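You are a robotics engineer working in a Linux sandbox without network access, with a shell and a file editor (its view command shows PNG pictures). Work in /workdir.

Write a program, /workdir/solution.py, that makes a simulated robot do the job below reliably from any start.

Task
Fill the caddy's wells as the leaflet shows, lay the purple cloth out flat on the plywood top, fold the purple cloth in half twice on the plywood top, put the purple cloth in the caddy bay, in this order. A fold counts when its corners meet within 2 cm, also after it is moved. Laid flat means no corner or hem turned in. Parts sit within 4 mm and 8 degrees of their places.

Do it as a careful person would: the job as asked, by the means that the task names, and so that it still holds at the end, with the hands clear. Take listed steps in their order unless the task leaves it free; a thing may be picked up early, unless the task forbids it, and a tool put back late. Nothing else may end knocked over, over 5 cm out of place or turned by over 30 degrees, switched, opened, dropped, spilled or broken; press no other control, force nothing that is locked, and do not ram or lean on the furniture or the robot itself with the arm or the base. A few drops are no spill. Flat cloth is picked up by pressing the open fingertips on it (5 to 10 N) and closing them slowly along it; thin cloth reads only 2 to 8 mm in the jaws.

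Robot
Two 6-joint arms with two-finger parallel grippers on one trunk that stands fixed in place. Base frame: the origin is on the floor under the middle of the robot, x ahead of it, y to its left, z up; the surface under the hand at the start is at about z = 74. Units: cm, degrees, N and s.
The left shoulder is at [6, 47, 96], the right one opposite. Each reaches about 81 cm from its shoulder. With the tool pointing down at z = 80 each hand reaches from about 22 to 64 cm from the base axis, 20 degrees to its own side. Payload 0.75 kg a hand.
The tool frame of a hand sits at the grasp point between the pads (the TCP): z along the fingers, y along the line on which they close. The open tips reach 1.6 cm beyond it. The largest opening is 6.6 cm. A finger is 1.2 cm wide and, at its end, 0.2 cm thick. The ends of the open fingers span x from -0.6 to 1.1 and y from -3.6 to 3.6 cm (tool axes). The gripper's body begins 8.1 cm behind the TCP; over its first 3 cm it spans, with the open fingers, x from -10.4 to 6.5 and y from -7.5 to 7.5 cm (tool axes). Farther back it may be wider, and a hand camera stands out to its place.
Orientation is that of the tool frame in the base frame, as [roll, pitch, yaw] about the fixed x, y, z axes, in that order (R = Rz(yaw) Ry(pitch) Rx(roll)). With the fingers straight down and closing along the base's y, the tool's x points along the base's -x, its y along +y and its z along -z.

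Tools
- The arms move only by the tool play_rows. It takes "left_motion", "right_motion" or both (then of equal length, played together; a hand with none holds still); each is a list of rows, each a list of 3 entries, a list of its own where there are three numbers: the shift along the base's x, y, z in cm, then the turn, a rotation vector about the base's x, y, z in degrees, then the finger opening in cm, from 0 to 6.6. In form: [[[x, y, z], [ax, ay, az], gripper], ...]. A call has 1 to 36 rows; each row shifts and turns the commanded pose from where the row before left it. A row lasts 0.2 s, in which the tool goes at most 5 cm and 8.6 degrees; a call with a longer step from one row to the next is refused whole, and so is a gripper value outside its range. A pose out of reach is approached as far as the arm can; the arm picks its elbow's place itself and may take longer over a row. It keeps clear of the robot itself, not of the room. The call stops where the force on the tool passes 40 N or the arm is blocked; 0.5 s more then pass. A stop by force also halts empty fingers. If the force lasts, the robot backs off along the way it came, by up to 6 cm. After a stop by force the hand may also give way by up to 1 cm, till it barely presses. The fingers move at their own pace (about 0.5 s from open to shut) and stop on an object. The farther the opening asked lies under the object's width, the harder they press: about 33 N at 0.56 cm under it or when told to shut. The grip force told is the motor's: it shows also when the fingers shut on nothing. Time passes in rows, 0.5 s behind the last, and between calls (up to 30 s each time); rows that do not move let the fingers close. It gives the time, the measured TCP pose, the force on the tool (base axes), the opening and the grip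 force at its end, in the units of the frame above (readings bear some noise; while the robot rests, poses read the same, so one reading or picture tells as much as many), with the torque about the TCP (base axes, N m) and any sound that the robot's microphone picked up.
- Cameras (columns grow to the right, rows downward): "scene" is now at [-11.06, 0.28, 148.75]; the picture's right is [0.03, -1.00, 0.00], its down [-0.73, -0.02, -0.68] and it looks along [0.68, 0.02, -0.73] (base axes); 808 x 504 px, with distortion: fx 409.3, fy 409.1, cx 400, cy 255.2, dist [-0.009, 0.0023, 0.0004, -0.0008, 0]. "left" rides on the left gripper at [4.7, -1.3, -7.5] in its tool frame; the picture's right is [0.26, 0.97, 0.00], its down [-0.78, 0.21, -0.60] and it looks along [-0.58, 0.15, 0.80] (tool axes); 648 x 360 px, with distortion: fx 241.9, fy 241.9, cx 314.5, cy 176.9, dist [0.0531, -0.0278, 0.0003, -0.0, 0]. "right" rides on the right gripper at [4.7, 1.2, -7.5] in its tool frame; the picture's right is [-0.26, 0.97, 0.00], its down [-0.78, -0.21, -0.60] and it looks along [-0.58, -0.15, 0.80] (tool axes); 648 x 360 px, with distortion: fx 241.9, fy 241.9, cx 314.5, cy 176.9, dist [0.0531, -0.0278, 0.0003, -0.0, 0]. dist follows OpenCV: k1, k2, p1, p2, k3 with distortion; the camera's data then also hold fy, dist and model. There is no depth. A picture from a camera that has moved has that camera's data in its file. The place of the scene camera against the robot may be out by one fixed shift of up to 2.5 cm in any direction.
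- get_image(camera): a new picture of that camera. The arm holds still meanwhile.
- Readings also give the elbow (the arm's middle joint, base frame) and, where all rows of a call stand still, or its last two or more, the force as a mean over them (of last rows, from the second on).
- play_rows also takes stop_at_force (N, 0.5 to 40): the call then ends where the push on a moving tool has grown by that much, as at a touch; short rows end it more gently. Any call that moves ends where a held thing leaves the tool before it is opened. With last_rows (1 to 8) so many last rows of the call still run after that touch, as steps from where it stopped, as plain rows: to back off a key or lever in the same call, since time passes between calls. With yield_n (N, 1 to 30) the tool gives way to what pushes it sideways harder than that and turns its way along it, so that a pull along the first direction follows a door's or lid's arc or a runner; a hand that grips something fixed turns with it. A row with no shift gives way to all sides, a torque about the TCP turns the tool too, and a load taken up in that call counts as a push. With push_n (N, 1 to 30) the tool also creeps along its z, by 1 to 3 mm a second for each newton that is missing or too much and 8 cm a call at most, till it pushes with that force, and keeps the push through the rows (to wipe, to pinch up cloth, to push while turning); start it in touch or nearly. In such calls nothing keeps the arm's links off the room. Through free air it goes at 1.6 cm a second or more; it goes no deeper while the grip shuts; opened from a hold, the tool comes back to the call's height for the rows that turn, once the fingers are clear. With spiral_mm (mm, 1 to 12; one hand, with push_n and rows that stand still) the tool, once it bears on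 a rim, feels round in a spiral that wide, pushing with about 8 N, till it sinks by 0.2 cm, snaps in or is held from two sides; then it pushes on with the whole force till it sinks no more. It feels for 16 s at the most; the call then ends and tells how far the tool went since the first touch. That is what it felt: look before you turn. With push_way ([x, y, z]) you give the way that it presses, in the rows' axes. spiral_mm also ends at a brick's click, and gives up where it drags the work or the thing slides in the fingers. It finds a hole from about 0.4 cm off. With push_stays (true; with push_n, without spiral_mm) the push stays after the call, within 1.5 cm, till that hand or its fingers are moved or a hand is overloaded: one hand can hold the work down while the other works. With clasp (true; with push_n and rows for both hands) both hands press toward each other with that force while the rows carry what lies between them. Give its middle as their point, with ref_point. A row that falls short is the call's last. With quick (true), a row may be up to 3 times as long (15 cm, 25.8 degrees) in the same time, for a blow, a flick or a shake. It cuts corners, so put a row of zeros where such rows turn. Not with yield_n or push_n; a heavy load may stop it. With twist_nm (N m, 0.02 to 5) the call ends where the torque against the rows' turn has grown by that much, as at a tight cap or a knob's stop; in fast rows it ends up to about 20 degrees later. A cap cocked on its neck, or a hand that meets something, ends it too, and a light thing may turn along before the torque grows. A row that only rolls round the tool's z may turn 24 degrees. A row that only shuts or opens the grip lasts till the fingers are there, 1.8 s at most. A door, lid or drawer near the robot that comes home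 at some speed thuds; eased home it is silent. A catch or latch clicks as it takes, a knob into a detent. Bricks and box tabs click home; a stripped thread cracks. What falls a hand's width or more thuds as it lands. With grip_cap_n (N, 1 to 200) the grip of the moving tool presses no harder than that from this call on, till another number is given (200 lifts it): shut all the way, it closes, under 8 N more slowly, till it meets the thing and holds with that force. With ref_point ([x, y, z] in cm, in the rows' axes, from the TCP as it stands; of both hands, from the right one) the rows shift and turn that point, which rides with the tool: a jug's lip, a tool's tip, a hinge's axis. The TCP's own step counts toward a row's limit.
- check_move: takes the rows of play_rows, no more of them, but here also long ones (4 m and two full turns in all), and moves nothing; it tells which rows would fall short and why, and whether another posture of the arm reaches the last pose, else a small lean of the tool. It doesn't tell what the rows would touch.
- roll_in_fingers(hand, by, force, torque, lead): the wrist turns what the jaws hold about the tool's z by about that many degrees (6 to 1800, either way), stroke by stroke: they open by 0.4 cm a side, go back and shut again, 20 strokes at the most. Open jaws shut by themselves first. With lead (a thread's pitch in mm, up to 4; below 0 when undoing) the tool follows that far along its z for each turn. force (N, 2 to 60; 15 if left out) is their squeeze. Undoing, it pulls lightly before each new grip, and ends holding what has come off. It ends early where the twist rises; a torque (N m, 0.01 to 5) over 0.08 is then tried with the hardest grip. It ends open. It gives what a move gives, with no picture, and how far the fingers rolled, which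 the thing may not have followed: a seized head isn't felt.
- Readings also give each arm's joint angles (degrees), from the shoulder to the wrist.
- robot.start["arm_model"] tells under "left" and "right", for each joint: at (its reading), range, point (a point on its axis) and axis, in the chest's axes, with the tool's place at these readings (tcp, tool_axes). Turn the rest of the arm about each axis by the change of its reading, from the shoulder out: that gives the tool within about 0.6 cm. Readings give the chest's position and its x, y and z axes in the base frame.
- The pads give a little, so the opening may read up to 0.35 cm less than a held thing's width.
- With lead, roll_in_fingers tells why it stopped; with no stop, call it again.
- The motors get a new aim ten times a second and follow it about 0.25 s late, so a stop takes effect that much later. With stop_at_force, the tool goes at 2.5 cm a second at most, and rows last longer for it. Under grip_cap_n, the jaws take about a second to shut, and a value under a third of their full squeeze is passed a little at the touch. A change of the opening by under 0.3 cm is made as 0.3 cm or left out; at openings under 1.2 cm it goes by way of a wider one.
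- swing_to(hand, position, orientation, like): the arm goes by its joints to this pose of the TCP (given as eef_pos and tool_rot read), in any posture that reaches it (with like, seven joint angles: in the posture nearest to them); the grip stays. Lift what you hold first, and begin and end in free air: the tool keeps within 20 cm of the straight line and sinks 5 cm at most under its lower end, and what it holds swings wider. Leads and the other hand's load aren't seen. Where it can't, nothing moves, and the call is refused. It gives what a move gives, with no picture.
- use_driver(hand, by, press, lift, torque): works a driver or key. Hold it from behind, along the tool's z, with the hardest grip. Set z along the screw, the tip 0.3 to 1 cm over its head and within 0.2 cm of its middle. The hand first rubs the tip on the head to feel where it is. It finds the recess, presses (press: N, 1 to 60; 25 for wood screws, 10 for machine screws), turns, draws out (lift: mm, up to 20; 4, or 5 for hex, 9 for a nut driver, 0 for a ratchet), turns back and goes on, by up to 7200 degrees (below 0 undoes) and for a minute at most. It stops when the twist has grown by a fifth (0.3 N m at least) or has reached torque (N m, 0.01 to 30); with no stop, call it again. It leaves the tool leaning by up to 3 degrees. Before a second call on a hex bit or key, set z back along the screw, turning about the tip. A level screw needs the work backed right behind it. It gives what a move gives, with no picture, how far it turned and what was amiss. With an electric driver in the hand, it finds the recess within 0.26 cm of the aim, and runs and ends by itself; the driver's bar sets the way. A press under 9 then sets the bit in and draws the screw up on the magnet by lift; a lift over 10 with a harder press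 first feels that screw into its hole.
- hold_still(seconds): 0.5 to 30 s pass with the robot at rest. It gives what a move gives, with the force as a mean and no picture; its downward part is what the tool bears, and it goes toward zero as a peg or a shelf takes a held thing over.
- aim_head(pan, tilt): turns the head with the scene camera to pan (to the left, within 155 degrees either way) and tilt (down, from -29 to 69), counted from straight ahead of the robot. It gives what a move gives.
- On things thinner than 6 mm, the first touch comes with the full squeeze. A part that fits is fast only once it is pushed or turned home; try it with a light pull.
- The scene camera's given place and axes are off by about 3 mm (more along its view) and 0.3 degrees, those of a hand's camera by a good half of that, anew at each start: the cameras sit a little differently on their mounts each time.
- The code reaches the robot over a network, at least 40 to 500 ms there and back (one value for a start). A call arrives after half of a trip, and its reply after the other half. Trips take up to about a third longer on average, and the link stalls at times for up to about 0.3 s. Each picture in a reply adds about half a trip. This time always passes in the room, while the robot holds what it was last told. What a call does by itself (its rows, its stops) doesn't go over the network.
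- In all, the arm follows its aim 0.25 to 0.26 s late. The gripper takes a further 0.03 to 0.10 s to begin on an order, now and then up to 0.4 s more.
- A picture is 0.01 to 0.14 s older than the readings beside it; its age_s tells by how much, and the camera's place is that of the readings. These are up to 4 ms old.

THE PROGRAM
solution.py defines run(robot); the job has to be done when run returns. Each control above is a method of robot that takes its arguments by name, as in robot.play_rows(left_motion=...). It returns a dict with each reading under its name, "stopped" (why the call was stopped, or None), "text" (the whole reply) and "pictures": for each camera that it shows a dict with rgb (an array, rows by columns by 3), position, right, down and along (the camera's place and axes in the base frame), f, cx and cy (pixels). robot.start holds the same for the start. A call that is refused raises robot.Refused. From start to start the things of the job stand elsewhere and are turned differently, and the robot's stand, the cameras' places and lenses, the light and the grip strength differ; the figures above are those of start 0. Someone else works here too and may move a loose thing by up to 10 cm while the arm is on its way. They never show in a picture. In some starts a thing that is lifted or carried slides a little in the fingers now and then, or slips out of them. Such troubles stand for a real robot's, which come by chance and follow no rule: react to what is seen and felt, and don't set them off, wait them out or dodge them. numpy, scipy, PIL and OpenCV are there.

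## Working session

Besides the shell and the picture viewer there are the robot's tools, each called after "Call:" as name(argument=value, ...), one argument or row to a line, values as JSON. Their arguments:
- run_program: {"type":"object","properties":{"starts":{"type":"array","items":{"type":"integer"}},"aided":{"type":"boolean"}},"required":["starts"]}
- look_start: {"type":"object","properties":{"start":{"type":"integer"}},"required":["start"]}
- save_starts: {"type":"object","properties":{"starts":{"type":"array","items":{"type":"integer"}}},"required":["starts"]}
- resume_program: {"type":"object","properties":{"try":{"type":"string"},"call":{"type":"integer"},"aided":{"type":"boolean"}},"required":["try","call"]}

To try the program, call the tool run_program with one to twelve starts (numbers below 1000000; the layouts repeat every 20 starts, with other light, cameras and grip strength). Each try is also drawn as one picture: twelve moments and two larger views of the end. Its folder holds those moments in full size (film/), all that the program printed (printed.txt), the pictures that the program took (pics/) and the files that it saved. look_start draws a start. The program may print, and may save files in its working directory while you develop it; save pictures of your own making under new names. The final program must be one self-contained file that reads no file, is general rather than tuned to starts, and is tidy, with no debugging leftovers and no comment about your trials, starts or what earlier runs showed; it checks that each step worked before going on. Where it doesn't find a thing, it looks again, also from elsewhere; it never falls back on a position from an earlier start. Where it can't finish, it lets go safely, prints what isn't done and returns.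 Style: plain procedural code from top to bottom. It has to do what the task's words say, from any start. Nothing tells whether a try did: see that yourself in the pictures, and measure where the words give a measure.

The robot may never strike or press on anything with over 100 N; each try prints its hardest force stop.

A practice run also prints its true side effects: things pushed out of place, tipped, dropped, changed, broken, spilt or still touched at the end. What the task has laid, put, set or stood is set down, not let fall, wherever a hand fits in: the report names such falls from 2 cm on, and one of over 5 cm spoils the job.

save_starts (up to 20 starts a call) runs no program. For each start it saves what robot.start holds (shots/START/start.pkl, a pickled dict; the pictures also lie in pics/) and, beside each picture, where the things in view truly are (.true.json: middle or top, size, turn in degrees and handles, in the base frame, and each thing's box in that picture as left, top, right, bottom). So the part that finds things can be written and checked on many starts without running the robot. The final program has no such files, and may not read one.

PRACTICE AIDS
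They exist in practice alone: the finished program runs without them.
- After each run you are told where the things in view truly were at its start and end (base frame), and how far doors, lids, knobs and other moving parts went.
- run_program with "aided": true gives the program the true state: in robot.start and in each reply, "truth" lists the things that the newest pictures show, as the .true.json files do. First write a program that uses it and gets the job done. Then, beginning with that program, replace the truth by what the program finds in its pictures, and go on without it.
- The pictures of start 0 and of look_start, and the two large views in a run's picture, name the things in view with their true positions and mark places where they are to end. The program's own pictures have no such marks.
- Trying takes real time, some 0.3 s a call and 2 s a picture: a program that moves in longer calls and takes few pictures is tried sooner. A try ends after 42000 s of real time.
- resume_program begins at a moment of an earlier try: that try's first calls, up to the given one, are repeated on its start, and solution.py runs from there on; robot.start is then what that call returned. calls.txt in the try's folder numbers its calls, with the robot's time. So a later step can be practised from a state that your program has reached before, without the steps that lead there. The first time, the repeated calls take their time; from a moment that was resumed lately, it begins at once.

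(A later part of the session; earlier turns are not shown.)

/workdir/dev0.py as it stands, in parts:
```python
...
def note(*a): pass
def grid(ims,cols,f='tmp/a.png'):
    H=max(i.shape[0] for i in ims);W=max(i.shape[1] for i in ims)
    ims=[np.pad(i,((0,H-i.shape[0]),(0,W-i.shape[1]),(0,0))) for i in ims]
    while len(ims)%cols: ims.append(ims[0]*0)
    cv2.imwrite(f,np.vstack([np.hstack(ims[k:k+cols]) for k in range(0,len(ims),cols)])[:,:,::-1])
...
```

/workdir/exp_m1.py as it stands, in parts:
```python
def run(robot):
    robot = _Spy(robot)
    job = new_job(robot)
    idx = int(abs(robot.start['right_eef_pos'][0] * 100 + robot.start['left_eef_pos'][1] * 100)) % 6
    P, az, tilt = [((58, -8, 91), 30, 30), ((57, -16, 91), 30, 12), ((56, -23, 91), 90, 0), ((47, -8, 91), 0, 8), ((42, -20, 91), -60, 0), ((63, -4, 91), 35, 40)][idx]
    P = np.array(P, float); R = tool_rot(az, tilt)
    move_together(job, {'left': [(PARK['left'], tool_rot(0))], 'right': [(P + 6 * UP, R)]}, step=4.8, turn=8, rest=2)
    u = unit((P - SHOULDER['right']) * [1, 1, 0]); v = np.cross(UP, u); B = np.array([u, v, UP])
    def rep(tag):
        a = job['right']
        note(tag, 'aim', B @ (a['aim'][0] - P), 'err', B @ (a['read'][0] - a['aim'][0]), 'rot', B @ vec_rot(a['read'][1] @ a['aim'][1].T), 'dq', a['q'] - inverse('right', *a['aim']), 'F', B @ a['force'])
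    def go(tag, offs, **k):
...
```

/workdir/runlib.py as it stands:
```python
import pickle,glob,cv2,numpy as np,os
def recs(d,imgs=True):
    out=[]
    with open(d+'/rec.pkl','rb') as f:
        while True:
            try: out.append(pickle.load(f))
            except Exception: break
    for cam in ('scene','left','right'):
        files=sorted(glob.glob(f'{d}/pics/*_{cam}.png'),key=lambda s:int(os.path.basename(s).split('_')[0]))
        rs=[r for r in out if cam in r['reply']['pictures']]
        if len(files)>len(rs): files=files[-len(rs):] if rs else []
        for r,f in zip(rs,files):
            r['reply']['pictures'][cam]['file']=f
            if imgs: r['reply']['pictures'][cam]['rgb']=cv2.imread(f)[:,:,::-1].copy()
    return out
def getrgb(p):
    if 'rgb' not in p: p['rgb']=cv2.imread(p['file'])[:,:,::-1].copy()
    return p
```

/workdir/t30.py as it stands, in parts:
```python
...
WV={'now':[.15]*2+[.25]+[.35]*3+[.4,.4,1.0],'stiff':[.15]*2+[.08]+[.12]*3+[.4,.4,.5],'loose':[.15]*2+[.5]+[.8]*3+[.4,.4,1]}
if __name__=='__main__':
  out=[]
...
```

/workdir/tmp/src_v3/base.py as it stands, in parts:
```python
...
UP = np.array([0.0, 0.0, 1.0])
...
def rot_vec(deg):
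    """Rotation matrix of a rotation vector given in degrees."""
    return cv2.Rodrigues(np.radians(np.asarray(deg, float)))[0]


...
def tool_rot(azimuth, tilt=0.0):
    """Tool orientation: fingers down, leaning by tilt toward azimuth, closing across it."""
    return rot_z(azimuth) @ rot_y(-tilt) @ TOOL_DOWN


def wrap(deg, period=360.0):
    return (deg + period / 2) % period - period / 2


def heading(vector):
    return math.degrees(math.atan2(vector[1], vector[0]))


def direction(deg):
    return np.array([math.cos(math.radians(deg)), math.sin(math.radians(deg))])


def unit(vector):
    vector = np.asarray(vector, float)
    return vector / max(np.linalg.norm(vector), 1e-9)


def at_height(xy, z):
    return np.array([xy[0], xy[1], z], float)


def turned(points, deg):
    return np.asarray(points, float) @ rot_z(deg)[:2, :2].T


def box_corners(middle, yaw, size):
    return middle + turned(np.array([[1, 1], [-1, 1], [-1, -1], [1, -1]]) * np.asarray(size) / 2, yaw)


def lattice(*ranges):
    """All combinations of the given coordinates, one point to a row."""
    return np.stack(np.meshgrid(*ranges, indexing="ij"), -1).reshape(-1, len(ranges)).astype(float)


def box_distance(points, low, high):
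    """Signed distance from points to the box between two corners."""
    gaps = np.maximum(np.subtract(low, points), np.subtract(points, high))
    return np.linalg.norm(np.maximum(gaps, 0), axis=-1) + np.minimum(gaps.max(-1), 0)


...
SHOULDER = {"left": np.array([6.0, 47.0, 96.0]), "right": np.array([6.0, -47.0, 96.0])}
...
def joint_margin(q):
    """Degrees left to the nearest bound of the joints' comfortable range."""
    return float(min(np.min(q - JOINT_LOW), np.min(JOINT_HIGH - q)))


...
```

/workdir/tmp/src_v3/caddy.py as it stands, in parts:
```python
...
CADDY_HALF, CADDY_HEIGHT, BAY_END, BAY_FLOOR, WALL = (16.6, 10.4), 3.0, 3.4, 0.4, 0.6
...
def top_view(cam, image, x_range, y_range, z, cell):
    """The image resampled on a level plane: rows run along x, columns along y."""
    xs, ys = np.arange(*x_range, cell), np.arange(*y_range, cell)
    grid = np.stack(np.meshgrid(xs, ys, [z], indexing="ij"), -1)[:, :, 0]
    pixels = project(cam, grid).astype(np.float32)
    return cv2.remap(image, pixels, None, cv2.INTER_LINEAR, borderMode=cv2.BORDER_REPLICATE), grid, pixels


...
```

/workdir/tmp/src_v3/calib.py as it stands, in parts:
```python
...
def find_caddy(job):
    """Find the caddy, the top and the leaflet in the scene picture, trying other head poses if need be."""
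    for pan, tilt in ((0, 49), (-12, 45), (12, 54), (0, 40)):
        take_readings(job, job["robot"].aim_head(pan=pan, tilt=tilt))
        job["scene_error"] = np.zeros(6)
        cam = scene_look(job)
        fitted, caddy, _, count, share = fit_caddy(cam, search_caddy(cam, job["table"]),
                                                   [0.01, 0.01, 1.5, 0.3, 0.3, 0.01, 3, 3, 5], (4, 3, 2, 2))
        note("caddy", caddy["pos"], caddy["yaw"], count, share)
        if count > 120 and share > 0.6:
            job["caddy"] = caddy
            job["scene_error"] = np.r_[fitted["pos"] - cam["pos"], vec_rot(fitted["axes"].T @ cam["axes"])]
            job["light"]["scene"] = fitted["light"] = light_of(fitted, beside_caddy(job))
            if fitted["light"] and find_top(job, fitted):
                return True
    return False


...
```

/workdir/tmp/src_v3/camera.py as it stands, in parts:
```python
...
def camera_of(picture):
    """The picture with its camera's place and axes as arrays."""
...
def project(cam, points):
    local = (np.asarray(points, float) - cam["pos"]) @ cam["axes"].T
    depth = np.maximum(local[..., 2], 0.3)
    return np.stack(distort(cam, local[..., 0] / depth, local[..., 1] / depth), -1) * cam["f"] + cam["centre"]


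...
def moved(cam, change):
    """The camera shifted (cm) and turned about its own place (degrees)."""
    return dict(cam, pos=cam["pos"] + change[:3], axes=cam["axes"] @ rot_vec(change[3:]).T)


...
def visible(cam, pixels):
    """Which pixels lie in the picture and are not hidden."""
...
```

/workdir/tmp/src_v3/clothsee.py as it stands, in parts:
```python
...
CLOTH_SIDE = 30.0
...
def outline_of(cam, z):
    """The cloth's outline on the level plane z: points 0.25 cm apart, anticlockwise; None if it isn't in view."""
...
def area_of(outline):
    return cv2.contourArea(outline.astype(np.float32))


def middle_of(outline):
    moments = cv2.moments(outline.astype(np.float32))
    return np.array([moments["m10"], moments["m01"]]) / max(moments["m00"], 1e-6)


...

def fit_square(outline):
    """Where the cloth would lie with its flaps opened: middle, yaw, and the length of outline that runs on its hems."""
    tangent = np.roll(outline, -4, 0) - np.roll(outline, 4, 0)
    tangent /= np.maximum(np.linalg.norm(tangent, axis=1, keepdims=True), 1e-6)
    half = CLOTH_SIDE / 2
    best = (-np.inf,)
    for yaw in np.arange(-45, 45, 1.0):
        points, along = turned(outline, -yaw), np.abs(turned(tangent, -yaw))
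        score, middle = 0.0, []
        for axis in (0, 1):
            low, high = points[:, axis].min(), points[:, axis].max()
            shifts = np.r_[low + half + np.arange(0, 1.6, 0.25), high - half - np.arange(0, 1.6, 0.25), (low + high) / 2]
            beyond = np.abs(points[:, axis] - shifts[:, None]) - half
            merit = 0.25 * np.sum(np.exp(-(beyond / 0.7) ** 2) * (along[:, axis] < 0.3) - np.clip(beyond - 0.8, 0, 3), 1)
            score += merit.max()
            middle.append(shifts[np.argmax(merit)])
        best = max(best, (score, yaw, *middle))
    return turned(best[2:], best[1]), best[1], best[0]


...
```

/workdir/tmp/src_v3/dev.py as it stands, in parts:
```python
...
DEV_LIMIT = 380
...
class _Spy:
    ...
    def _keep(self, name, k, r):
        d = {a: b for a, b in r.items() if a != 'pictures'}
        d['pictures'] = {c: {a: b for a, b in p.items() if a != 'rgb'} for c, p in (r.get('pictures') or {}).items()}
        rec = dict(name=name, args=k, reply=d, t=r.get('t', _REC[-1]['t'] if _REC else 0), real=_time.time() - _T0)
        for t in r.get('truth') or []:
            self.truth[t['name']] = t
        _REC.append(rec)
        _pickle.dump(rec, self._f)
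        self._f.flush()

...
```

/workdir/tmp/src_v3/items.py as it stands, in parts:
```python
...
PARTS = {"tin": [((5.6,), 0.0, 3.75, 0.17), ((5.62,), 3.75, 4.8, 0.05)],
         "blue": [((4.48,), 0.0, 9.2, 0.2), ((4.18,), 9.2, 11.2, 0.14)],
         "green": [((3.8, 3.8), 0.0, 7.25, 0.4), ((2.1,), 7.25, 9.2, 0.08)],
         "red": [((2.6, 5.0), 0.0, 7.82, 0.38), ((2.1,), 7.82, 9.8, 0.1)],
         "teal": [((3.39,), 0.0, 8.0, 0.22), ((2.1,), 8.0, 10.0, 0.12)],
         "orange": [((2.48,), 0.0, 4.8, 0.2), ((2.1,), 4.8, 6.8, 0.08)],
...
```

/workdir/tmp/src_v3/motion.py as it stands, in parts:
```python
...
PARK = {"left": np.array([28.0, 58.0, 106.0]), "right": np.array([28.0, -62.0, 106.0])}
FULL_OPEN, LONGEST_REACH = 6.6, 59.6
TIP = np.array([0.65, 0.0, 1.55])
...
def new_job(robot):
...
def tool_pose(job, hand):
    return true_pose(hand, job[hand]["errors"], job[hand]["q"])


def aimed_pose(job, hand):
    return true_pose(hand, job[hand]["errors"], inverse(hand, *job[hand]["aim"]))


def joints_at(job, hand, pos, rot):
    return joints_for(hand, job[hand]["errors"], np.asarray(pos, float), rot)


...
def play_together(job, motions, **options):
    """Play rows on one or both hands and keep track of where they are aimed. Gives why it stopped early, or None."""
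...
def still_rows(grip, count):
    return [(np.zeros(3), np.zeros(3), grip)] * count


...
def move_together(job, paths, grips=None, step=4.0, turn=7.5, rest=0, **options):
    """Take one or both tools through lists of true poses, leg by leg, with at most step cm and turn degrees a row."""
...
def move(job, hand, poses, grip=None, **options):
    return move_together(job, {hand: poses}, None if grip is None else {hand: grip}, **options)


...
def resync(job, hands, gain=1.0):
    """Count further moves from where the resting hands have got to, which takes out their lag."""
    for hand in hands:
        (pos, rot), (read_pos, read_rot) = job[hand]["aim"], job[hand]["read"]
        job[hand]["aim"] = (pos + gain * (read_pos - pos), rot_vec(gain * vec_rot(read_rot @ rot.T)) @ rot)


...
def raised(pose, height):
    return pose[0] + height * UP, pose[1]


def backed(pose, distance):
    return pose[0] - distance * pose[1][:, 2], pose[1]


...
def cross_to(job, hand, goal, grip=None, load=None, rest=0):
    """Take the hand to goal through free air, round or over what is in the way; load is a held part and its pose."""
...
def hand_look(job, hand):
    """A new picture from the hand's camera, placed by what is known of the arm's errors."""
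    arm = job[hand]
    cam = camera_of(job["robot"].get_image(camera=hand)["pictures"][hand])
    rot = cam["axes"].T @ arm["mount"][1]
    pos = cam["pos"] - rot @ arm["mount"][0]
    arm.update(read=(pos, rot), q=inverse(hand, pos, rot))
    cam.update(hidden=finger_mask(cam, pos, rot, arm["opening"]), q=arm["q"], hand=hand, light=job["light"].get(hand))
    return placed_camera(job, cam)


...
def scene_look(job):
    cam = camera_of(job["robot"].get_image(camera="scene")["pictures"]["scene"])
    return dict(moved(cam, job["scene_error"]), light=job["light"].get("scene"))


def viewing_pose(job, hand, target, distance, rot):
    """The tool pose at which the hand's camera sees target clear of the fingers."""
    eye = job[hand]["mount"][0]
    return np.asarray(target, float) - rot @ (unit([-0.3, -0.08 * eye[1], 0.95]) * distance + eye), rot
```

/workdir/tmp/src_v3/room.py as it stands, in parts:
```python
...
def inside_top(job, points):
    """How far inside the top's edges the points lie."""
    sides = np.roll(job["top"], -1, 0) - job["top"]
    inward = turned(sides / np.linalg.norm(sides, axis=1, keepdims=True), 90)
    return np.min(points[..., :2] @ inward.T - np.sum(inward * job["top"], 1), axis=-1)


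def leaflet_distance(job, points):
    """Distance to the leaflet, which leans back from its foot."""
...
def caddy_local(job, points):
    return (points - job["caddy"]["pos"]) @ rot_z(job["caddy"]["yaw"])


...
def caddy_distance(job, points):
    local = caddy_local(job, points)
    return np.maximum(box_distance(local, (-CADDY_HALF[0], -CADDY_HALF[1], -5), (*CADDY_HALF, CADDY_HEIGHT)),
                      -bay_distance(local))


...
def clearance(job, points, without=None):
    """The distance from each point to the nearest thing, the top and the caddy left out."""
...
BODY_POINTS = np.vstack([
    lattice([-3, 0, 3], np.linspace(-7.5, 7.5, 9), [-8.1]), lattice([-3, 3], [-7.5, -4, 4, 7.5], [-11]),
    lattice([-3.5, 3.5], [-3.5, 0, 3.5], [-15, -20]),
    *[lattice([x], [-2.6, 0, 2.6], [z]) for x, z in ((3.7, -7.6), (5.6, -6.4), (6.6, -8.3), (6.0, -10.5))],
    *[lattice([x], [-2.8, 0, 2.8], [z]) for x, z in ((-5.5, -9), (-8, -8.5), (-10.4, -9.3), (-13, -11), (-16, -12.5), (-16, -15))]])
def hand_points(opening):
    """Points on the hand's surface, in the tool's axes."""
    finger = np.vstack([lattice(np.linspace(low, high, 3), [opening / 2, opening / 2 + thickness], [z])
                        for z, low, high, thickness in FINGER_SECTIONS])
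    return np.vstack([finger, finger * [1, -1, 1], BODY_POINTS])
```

```bash
cd /workdir; python3 - <<'E'
s=open('src/clothsee.py').read()
i=s.index('def fit_square')
s=s[:i]+'''def squares_for(outline):
    """Where the cloth would lie with its flaps opened, as middles and yaws: the likeliest first, then those nearly as likely."""
    tangent = np.roll(outline, -4, 0) - np.roll(outline, 4, 0)
    tangent /= np.maximum(np.linalg.norm(tangent, axis=1, keepdims=True), 1e-6)
    half, found = CLOTH_SIDE / 2, []
    for yaw in np.arange(-45, 45, 1.0):
        points, along = turned(outline, -yaw), np.abs(turned(tangent, -yaw))
        choices = []
        for values, slant in zip(points.T, along.T):
            shifts = np.array([values.min() + half, values.max() - half])[:, None] + np.outer([1, -1], np.arange(-0.2, 1.5, 0.1))
            beyond = np.abs(values - shifts[..., None]) - half
            on_hems = 0.25 * np.sum(np.exp(-(beyond / 0.7) ** 2) * (slant < 0.3) - np.clip(beyond - 0.8, 0, 3), -1)
            choices.append([(merits.max(), tried[np.argmax(merits)]) for merits, tried in zip(on_hems, shifts)])
        found += [(a + b, yaw, x, y) for a, x in choices[0] for b, y in choices[1]]
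    found.sort(reverse=True)
    return [(turned([x, y], yaw), yaw) for score, yaw, x, y in found
            if score > found[0][0] - 5 and not 0 < abs(wrap(yaw - found[0][1], 90)) < 5]


def normals_of(outline, span=12):
    ahead = np.roll(outline, -span, 0) - np.roll(outline, span, 0)
    return turned(ahead / np.maximum(np.linalg.norm(ahead, axis=1, keepdims=True), 1e-6), -90)


def lacks_of(outline, middle, yaw):
    """How far each point of the outline has to move outward to get to this square's hems."""
    points, normals = turned(outline - middle, -yaw), turned(normals_of(outline), -yaw)
    return np.maximum(np.min((CLOTH_SIDE / 2 - np.sign(normals) * points) / np.maximum(np.abs(normals), 1e-3), 1), 0)


def depths_in(outline, points):
    contour = outline.astype(np.float32)
    return np.array([cv2.pointPolygonTest(contour, (float(x), float(y)), True) for x, y in points])


def look_at_cloth(job):
    """The cloth's outline as the head sees it with the hands out of the way; None if it isn't found."""
    rot = tool_rot(np.clip(heading(-aimed_pose(job, "left")[1][:, 0]), -60, 60))
    cross_to(job, "left", (PARK["left"] + [4, 0, -2], rot), rest=2)
    resync(job, ["left"])
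    cam = scene_look(job)
    return outline_of(cam, job["table"] + 0.2)


def close_outline(job, hand, target, distance, rot):
    """The cloth's outline in the hand's camera, which looks at target, and which of its points are true edges."""
    cross_to(job, hand, viewing_pose(job, hand, at_height(target, job["table"]), distance, rot), rest=2)
    resync(job, [hand])
    return outline_in_hand(job, hand)


def outline_in_hand(job, hand):
    cam = hand_look(job, hand)
    outline = outline_of(cam, job["table"] + 0.2)
    if outline is None:
        return np.zeros((0, 2)), np.zeros(0, bool)
    cam["hidden"] = cv2.dilate(cam["hidden"], np.ones((7, 7), np.uint8))
    seen = visible(cam, project(cam, np.c_[outline, np.full(len(outline), job["table"] + 0.2)]))
    return outline, ndimage.minimum_filter1d(seen, 5, mode="wrap")
'''
open('src/clothsee.py','w').write(s)
E
cat > src/touch.py <<'E'


# ------------------------------------------------------ touching the cloth

THINNEST_HOLD, NEAREST_X = 0.08, 27.0
DOWNWARD = [0, 0, -1]


def fingertips(job, hand):
    pos, rot = tool_pose(job, hand)
    return pos + rot @ TIP


def holds_cloth(job, hands):
    return all(job[hand]["opening"] > THINNEST_HOLD for hand in hands)


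def tip_pose(job, xy, height, rot):
    """The pose with the fingertips' lower edge at this height over the top."""
    return at_height(xy, job["table"] + height + 0.5 * abs(rot[2, 0])) - rot @ TIP, rot


def reaching_pose(job, hand, xy, height, rot):
    """The same, with the tool leaning to or from the shoulder as far as the arm's reach demands."""
    axis = np.cross(at_height(unit(xy - SHOULDER[hand][:2]), 0), UP)
    best = (-np.inf,)
    for lean in sorted(range(-30, 88, 3), key=abs):
        pose = tip_pose(job, xy, height, rot_vec(axis * lean) @ rot)
        best = max(best, (joint_margin(joints_at(job, hand, *pose)), pose), key=lambda choice: choice[0])
        if best[0] > 2:
            break
    return best[1]


def awkwardness(job, hand, pose, opening):
    """Grows as a pose on the top gets near the joints' bounds, or the hand near anything but the cloth."""
    q = joints_at(job, hand, *pose)
    points = pose[0] + hand_points(opening) @ pose[1].T
    room = min(clearance(job, points).min(), caddy_distance(job, points).min(),
               points[-len(BODY_POINTS):, 2].min() - job["table"] - 1)
    return (0.03 * abs(q[5]) + 10 * max(0, 4 - joint_margin(q)) + 60 * max(0, 0.9 - room)
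            + 4 * max(0, 20 - points[:, 0].min()))


def pinch_rot(job, hand, xy, ridge, swings=(0,)):
    """The cost and the orientation of the best pinch at xy that raises a ridge about along this heading."""
    best = (np.inf,)
    for cost, swing, tilt in sorted((0.6 * abs(swing) + 0.5 * abs(tilt), swing, tilt) for swing in swings for tilt in range(-32, 41, 4)):
        if cost < best[0]:
            for rot in (tool_rot(ridge + swing, tilt), tool_rot(ridge + swing + 180, tilt)):
                best = min(best, (cost + awkwardness(job, hand, tip_pose(job, xy, 0, rot), FULL_OPEN), rot), key=lambda choice: choice[0])
    return best


def touch_down(job, poses, opening, tolerance):
    """Lower the open fingertips to just over these poses, again and again until they are true along their line of closing."""
    move_together(job, {hand: [raised(backed(pose, 2), 3)] for hand, pose in poses.items()}, dict.fromkeys(poses, opening), rest=1)
    aims = dict(poses)
    for _ in range(4):
        move_together(job, {hand: [raised(pose, 2), raised(pose, 0.6)] for hand, pose in aims.items()}, step=1.5, rest=2)
        misses = {hand: tool_pose(job, hand)[0] - pose[0] for hand, pose in poses.items()}
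        note("touch", [miss.round(2).tolist() for miss in misses.values()])
        if all(abs(misses[hand] @ pose[1][:, 1]) < tolerance and np.linalg.norm(misses[hand][:2]) < 4 * tolerance for hand, pose in poses.items()):
            break
        aims = {hand: (pos - 0.8 * misses[hand] * [1, 1, 0], rot) for hand, (pos, rot) in aims.items()}


def gather(job, hands, force):
    """Press the open fingertips on the cloth and close them slowly along it. Gives whether they hold it."""
    opening = job[hands[0]]["grip"]
    grips = [opening] * (2 + force // 4) + list(np.linspace(opening, 0, 7)[1:]) + [0]
    play_together(job, {hand: [still_rows(grip, 1)[0] for grip in grips] for hand in hands},
                  push_n=force, push_way=DOWNWARD, grip_cap_n=200)
    if any(job[hand]["opening"] > 1.5 for hand in hands):
        play_together(job, {hand: still_rows(0, 2) for hand in hands})
    note("gathered", [(fingertips(job, h).round(2).tolist(), job[h]["opening"], job[h]["force"].tolist()) for h in hands])
    return holds_cloth(job, hands)


def carry(job, paths, **options):
    """Move hands that hold the cloth, going on where only a part of it has slid out. Gives whether they still hold it."""
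    for _ in range(4):
        if not move_together(job, paths, **options) or not holds_cloth(job, paths):
            break
        hand = next(iter(paths))
        places = np.array([pos for pos, _ in paths[hand]])
        far = np.linalg.norm(places - tool_pose(job, hand)[0], axis=1)
        near = int(np.argmin(far))
        passed = near + 1 < len(far) and far[near + 1] < np.linalg.norm(places[near + 1] - places[near])
        paths = {hand: path[near + passed:] for hand, path in paths.items()}
    note("carried", [(fingertips(job, h).round(1).tolist(), job[h]["opening"]) for h in paths])
    return holds_cloth(job, paths)


def let_go(job, hands, way, opening):
    """Open the fingers a little and draw them off the cloth, upward and along way."""
    play_together(job, {hand: still_rows(opening, 2) for hand in hands})
    poses = {hand: aimed_pose(job, hand) for hand in hands}
    paths = {hand: [reaching_pose(job, hand, (pos + rot @ TIP)[:2] + way * far, (pos + rot @ TIP)[2] - job["table"] + high, rot)
                    for far, high in ((0.5, 2.2), (1.5, 5), (1.5, 10))] for hand, (pos, rot) in poses.items()}
    if move_together(job, paths, step=2.5):
        move_together(job, {hand: path[-1:] for hand, path in paths.items()}, step=2.5)


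def slide(job, start, end):
    """Press the left hand's shut fingers on the cloth at start and draw it along the top to end."""
    places = np.linspace(start, end, 4)
    paths = [[reaching_pose(job, "left", xy, 0.1, tool_rot(azimuth)) for xy in places] for azimuth in range(-120, 121, 30)]
    path = min(paths, key=lambda poses: sum(awkwardness(job, "left", pose, 0) for pose in poses))
    cross_to(job, "left", reaching_pose(job, "left", start, 7, path[0][1]), 0)
    move(job, "left", [raised(path[0], 2.5), path[0]], step=2.5)
    move(job, "left", [path[0]] * 2 + path, step=2.8, rest=1, push_n=6, push_way=DOWNWARD)
    note("slid", fingertips(job, "left") - at_height(end, job["table"]))
    pos, rot = aimed_pose(job, "left")
    move(job, "left", [reaching_pose(job, "left", (pos + rot @ TIP)[:2], height, rot) for height in (3, 9)])
E
cat > src/flatten.py <<'E'


# ------------------------------------------------- laying the cloth out flat

# Drawn along the top, the cloth rolls off the flaps that lie under its trailing side by this share of the way.
UNROLLING = 0.38
HOLD_INSET, FLAT_WITHIN, ROOM_SIZE = 2.5, 1.0, (100, 130)
ROOM_CORNER = np.array([0.0, -30.0])


def as_complex(points):
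    return np.asarray(points, float) @ [1, 1j]


def room_maps(job):
    """Over a grid of the top: by how much each place is out of bounds for the cloth, and for the fingers that draw it."""
    points = lattice(range(ROOM_SIZE[0]), range(ROOM_SIZE[1]), [0]) + at_height(ROOM_CORNER, job["table"])
    edge, leaflet = inside_top(job, points), leaflet_distance(job, points)
    caddy = box_distance(caddy_local(job, points)[:, :2], -np.array(CADDY_HALF), CADDY_HALF)
    reach = np.linalg.norm((points - SHOULDER["left"])[:, :2], axis=1)
    parts = box_distance(caddy_local(job, points)[:, :2], (BAY_END, -CADDY_HALF[1]), CADDY_HALF)
    for_cloth = np.max([0.5 - edge, 1.5 - caddy, 2.5 - leaflet], 0)
    for_fingers = np.max([4.5 - edge, 4 - caddy, 7 - parts, 7 - leaflet, reach - 65, 25 - reach, NEAREST_X - points[:, 0]], 0)
    return [np.maximum(excess, 0).reshape(ROOM_SIZE) for excess in (for_cloth, for_fingers)]


def excess_at(room, places):
    x, y = places.real - ROOM_CORNER[0] + 0.5, places.imag - ROOM_CORNER[1] + 0.5
    return room[np.clip(x.astype(int), 0, ROOM_SIZE[0] - 1), np.clip(y.astype(int), 0, ROOM_SIZE[1] - 1)]


def holds_on(outline):
    """Places near the cloth's rim for a finger, and for every fifth degree sixteen of them that would push little cloth ahead."""
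    places = outline - HOLD_INSET * normals_of(outline, 8)
    places = np.vstack([places[::3]] + [tip["xy"] + direction(tip["inward"]) * HOLD_INSET / math.sin(math.radians(max(tip["angle"], 50) / 2))
                                        for tip in tips_of(outline) for _ in range(3)])
    places = places[depths_in(outline, places) > HOLD_INSET - 0.5]
    ways = np.array([direction(way) for way in range(0, 360, 5)])
    ahead = depths_in(outline[::4], (places[:, None] + 7.5 * ways).reshape(-1, 2)).reshape(-1, len(ways))
    pushed = ndimage.maximum_filter1d(ahead, 17, mode="wrap")
    table = []
    for way, excess in zip(ways, pushed.T):
        fit = np.flatnonzero(excess <= max(0, excess.min()))
        fit = fit[np.argsort(places[fit] @ turned(way, 90))]
        table.append(fit[np.linspace(0, len(fit) - 1, 16).round().astype(int)])
    return places, np.array(table)


def cloth_model(outline):
    """The cloth as the planner sees it: rim points with their normals and what they lack, and holds, all from its middle."""
    squares = squares_for(outline)
    lacks = np.array([ndimage.uniform_filter1d(lacks_of(outline, *square), 3, mode="wrap") for square in squares])
    lack = np.where(lacks.max(0) > FLAT_WITHIN, lacks.max(0), 0)
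    middle = middle_of(outline)
    rank = 10 * lack + np.linalg.norm(outline - middle, axis=1)
    picks = [group[np.argmax(rank[group])] for group in np.array_split(np.arange(len(outline)), 30)]
    places, table = holds_on(outline)
    rim, normal, holds = as_complex(outline[picks] - middle), as_complex(normals_of(outline)[picks]), as_complex(places - middle)
    under = (rim - holds[:, None]) / normal
    over_flap = np.abs(under - np.clip(under.real, 0, lacks[0, picks])) < 1.8
    pinned = (over_flap & (lacks[0, picks] > 2)) @ ((normal[:, None] / normal).real > 0.7)
    return {"middle": as_complex(middle), "square": squares[0], "rim": rim, "normal": normal, "lack": lack[picks],
            "holds": holds, "table": table, "beside": np.argmin(np.abs(under), 1), "unrolling": UNROLLING * np.where(pinned, 0.3, 1),
            "spread": 11.5 * (area_of(outline) / CLOTH_SIDE ** 2) ** 0.25}


def tried_slides(cloth, rooms, goal, plans):
    """The cost of each plan of three slides (heading against the cloth, choice of hold, length), and the ends of its slides."""
    count = len(plans)
    middle, spin = np.full(count, cloth["middle"]), np.ones(count, complex)
    opened, cost, ends = np.zeros((count, len(cloth["rim"]))), np.zeros(count), []
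    wanted = np.where(cloth["lack"] > 0, 1.2 * cloth["lack"] + 1.2, 0)
    for weight, (way, choice, length) in zip((1, 1, 2), plans.transpose(1, 2, 0)):
        index = cloth["table"][np.round(way / 5).astype(int) % 72, np.clip(choice * 16, 0, 15).astype(int)]
        length = np.where(length > 2, length, 0)
        rim = cloth["rim"] + cloth["normal"] * np.minimum(opened, cloth["lack"])
        hold = cloth["holds"][index] + (rim - cloth["rim"])[np.arange(count), cloth["beside"][index]]
        pull, start = spin * np.exp(1j * np.radians(way)), middle + spin * hold
        off, first, travel = np.angle(spin * hold / pull), spin, 0
        for share in (1 / 3, 2 / 3, 1):
            before, facing = middle[:, None] + spin[:, None] * rim, spin[:, None] * cloth["normal"]
            swung = 2 * np.arctan(np.tan(off / 2) * np.exp(-share * length * np.abs(hold) / (np.abs(hold) ** 2 + cloth["spread"] ** 2)))
            finger, spin = start + pull * length * share, first * np.exp(1j * (swung - off))
            middle = finger - spin * hold
            after = middle[:, None] + spin[:, None] * rim
            travel = travel - ((after - before) * facing.conj()).real
            outside = excess_at(rooms[0], after).max(1)
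            cost += 0.15 * outside + 0.15 * outside ** 2 + 10 * (length > 0) * excess_at(rooms[1], finger)
        opened += cloth["unrolling"][index] * np.maximum(travel - 3, 0)
        left = np.sqrt(np.maximum(wanted - opened, 0)).sum(1)
        astray = (np.abs(middle + spin * (as_complex(cloth["square"][0]) - cloth["middle"]) - as_complex(goal[0]))
                  + 0.3 * np.abs(wrap(cloth["square"][1] + np.degrees(np.angle(spin)) - goal[1], 90)))
        cost += (length > 0) * (0.5 + 0.02 * length + 10 * excess_at(rooms[1], start))
        cost += weight * (left + 0.02 * astray) if wanted.any() else astray * (0.1 if weight == 1 else 1.0)
        ends.append(np.c_[start, finger])
    return cost + 1000 * (plans[:, 0, 2] <= 2), ends


def best_slide(job, cloth, goal):
    """Start and end of the first slide of the best plan, which is bred from random ones."""
    rooms, chance = room_maps(job), np.random.default_rng(int(10 * job["time"]))
    plans = chance.random((6000, 3, 3)) * [360, 1, 40] - [0, 0, 4]
    plans[::2, 2, 2] = plans[::4, 1, 2] = 0
    for width in (1.0, 1.0, 0.7, 0.7, 0.5, 0.3, 0.2, 0.1):
        parents = plans[np.argsort(tried_slides(cloth, rooms, goal, plans)[0])[:int(30 + 170 * width)]]
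        plans = parents[chance.integers(len(parents), size=2000)]
        plans += chance.normal(size=plans.shape) * [20, 0.25, 5] * width * (chance.random((2000, 3, 1)) < 0.7)
        fresh = chance.random((2000, 3)) < 0.15 * width
        plans[fresh] = chance.random((fresh.sum(), 3)) * [360, 1, 40] - [0, 0, 4]
        plans = np.vstack([parents, plans])
    cost, ends = tried_slides(cloth, rooms, goal, plans)
    job["plan"] = [e[np.argmin(cost)] for e in ends]  # DEV
    note("plan", cost.min(), [e.round(0).tolist() for e in job["plan"]])
    start, end = ends[0][np.argmin(cost)]
    return np.array([start.real, start.imag]), np.array([end.real, end.imag])


def closer_tip(job, tip):
    """The tip of the cloth as the left hand's camera sees it; None if there is none near its place."""
    rot = pinch_rot(job, "left", tip["xy"], tip["inward"], (0, 30, -30, 60, -60))[1]
    outline, seen = close_outline(job, "left", tip["xy"], 21, rot)
    tips = [(np.linalg.norm(near["xy"] - tip["xy"]) + abs(wrap(near["inward"] - tip["inward"])) / 20 + near["angle"] / 50, near)
            for near in (tips_of(outline, 3, 150) if seen.any() else []) if seen[near["index"]]]
    cost, near = min(tips, key=lambda choice: choice[0], default=(np.inf, None))
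    note("closer", cost, near and near["xy"] - tip["xy"])
    return near if cost < 12 else None


def pinch_tip(job, tip):
    """Pinch the cloth just inside a tip, wider and farther in each time. Gives the hand's orientation if it holds, else None."""
    inward = direction(tip["inward"])
    cost, rot = pinch_rot(job, "left", tip["xy"] + 3 * inward, tip["inward"], (0, 15, -15, 30, -30, 50, -50, 70, -70, 90))
    for opening in (4.6, 5.6, FULL_OPEN) if cost < 90 else ():
        pose = tip_pose(job, tip["xy"] + inward * (opening / 2 + 0.6), 0, rot)
        move(job, "left", [raised(pose, 4), raised(pose, 0.2)], opening, step=3)
        if gather(job, ["left"], 6):
            return rot
        move(job, "left", [raised(pose, 3)])
    move(job, "left", [raised(aimed_pose(job, "left"), 6)], FULL_OPEN)
    return None


def hang_and_lay(job, tip):
    """Lift the cloth by a tip till it hangs free, and draw it out on the top with its flaps underneath. Gives where the tip was left."""
    tip = closer_tip(job, tip)
    rot = None if tip is None else pinch_tip(job, tip)
    if rot is None:
        return None
    azimuth = wrap(180 + heading(-rot[:, 0]) - tip["inward"])
    way = direction(0 if abs(azimuth) <= 90 else 180)
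    laying = tool_rot(wrap(azimuth, 180))
    middle = np.array([np.clip(job["top"][:, 0].min() + 24, 47, 53), job["top"][:, 1].max() - 15])
    path = [reaching_pose(job, "left", fingertips(job, "left")[:2], 16, rot)]
    path += [reaching_pose(job, "left", middle + way * far, height, laying) for far, height in ((-23.5, 39), (-4.5, 21), (14.5, 3), (17.5, 1))]
    note("lay", way, middle, [round(joint_margin(joints_at(job, "left", *p))) for p in path])
    held = carry(job, {"left": path}, step=4.2)
    let_go(job, ["left"], way, 3.5)
    return middle + 17.5 * way if held else None


def best_tip(job, outline, last):
    """The tip to lift the cloth by: sharp, within reach, and far from where it was last held or else from its middle."""
    anchor = middle_of(outline) - 3 if last is None else last
    room = room_maps(job)[1]
    return max(tips_of(outline, bluntest=175), key=lambda tip: np.linalg.norm(tip["xy"] - anchor) - tip["angle"] / 20
               - 3 * excess_at(room, as_complex([tip["xy"] + 3 * direction(tip["inward"])]))[0])


def lay_flat(job, goal):
    """Open the cloth out and bring it to where it can be folded. Gives its middle and yaw there, or None."""
    least, idle, lays, last = np.inf, 0, 0, None
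    for _ in range(70):
        if job["time"] > DEV_LIMIT: return None  # DEV
        outline = look_at_cloth(job)
        if outline is None:
            return None
        share = area_of(outline) / CLOTH_SIDE ** 2
        span = 2 * cv2.minEnclosingCircle(outline.astype(np.float32))[1]
        _see(job, share, span, idle)  # DEV
        if share < 0.33 or idle >= 5 or (0 <= lays < 3 and share < 0.6 and (span < 38 or share < 0.4)):
            last = hang_and_lay(job, best_tip(job, outline, last))
            least, idle, lays = np.inf, 0, max(lays, 0) + 1
            continue
        cloth = cloth_model(outline)
        lack = np.sqrt(cloth["lack"]).sum()
        note("lack", lack, cloth["lack"].max(), cloth["square"])
        if lack == 0 and ready_to_fold(job, *cloth["square"], goal):
            return cloth["square"]
        idle = 0 if lack < 0.88 * least or lack == 0 else idle + 1
        least, lays, last = min(least, lack), -1, None
        slide(job, *best_slide(job, cloth, goal))
    return None
E
cat > t36.py <<'E'
# planner on recorded outlines of run 010
from dev0 import *
import glob
def mkjob(d):
    R=recs('runs/'+d,False)
    r=[r for r in R if r['name']=='get_image' and 'scene' in r['reply']['pictures']][0]
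    for p in R[0]['reply']['pictures'].values(): getrgb(p)
    rob=types.SimpleNamespace(start=R[0]['reply'],aim_head=lambda **k:R[0]['reply'],get_image=lambda camera:(getrgb(r['reply']['pictures']['scene']),r['reply'])[1])
    job=new_job(rob);assert find_caddy(job);job['seated']=set(PARTS)
    return job,R
def tile(job,cam,o,cloth,plan,label,size=300):
    b=job['caddy']['pos'];x0,y0,W=18,b[1]+4,74;cell=W/size;H=int(size*.8)
    im=top_view(cam,cam['rgb'],(x0,x0+H*cell-cell/2),(y0,y0+W-cell/2),74.2,cell)[0][::-1,::-1].copy()
    im=np.clip(im*(150/max(np.percentile(im.mean(2),70),1)),0,255).astype(np.uint8)
    px=lambda p:(int(size-1-(p[1]-y0)/cell),int(H-1-(p[0]-x0)/cell));pc=lambda z:px((z.real,z.imag))
    if cloth:
        cv2.polylines(im,[np.array([px(p) for p in box_corners(*cloth['square'],(30,30))])],True,(0,255,255),1)
        for p,n,l in zip(cloth['rim']+cloth['middle'],cloth['normal'],cloth['lack']):
            if l>0: cv2.line(im,pc(p),pc(p+n*l),(255,255,255),1)
    for e,c in zip(plan or [],((255,0,0),(255,160,0),(0,120,0))):
        if abs(e[0]-e[1])>0: cv2.circle(im,pc(e[0]),3,c,1);cv2.line(im,pc(e[0]),pc(e[1]),c,1)
    cv2.putText(im,label,(3,12),0,0.42,(255,255,0),1)
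    return im
if __name__=='__main__':
    out=[]
    for d in sys.argv[1:]:
        job,R=mkjob(d);last=R[0]['reply'];n=0
        for i,r in enumerate(R):
            if 'left_eef_pos' in r['reply']: last=r['reply']
            if r['name']=='get_image' and 'scene' in r['reply']['pictures'] and last['left_eef_pos'][1]>54 and last['left_eef_pos'][0]<36:
                cam=moved(camera_of(getrgb(r['reply']['pictures']['scene'])),job['scene_error']);o=outline_of(cam,74.2)
                if area_of(o)<.4*900 or n>=6: continue
                t0=time.time();c=cloth_model(o);t1=time.time()
                best_slide(job,c,(job['caddy']['pos'][:2]+[-2,29],0));n+=1
                print(d,i,round(t1-t0,1),round(time.time()-t1,1),len(squares_for(o)),c['lack'].max().round(1))
                out.append(tile(job,cam,o,c,job['plan'],'%s %d %.2f'%(d[9:],i,area_of(o)/900)))
    grid(out,6)
E
echo "base camera colours caddy items room partsee motion calib grasp fill clothsee touch flatten" > src/ORDER
python3 t36.py 010_start1 010_start5 010_start8 010_start11 010_start4; cp tmp/a.png tmp/a1.png
```

```text
010_start1 30 0.1 0.4 25 18.7
010_start1 43 0.0 0.3 22 17.5
010_start1 50 0.1 0.3 17 12.2
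010_start1 57 0.1 0.4 2 11.2
010_start1 64 0.0 0.3 1 11.0
010_start1 71 0.1 0.3 4 0.0
010_start5 56 0.0 0.3 6 19.8
010_start5 63 0.1 0.3 2 19.7
010_start5 70 0.1 0.3 4 8.6
010_start5 77 0.0 0.3 4 8.6
010_start5 84 0.1 0.3 4 8.7
010_start5 91 0.1 0.3 4 8.8
010_start8 30 0.1 0.3 2 21.2
010_start8 47 0.0 0.3 9 17.6
010_start8 54 0.0 0.3 1 19.1
010_start8 61 0.0 0.3 1 18.5
010_start8 68 0.0 0.3 2 18.6
010_start8 75 0.0 0.4 2 17.5
010_start11 26 0.0 0.3 4 20.8
010_start11 35 0.1 0.3 66 19.4
010_start11 42 0.0 0.3 2 14.4
010_start11 49 0.1 0.4 4 5.3
010_start11 56 0.1 0.3 4 5.3
010_start11 63 0.1 0.3 4 5.3
010_start4 40 0.0 0.3 4 16.0
010_start4 47 0.0 0.3 36 14.6
010_start4 54 0.0 0.3 2 13.6
010_start4 61 0.0 0.3 6 11.5
010_start4 68 0.0 0.4 6 11.5
010_start4 75 0.1 0.3 4 9.9
```

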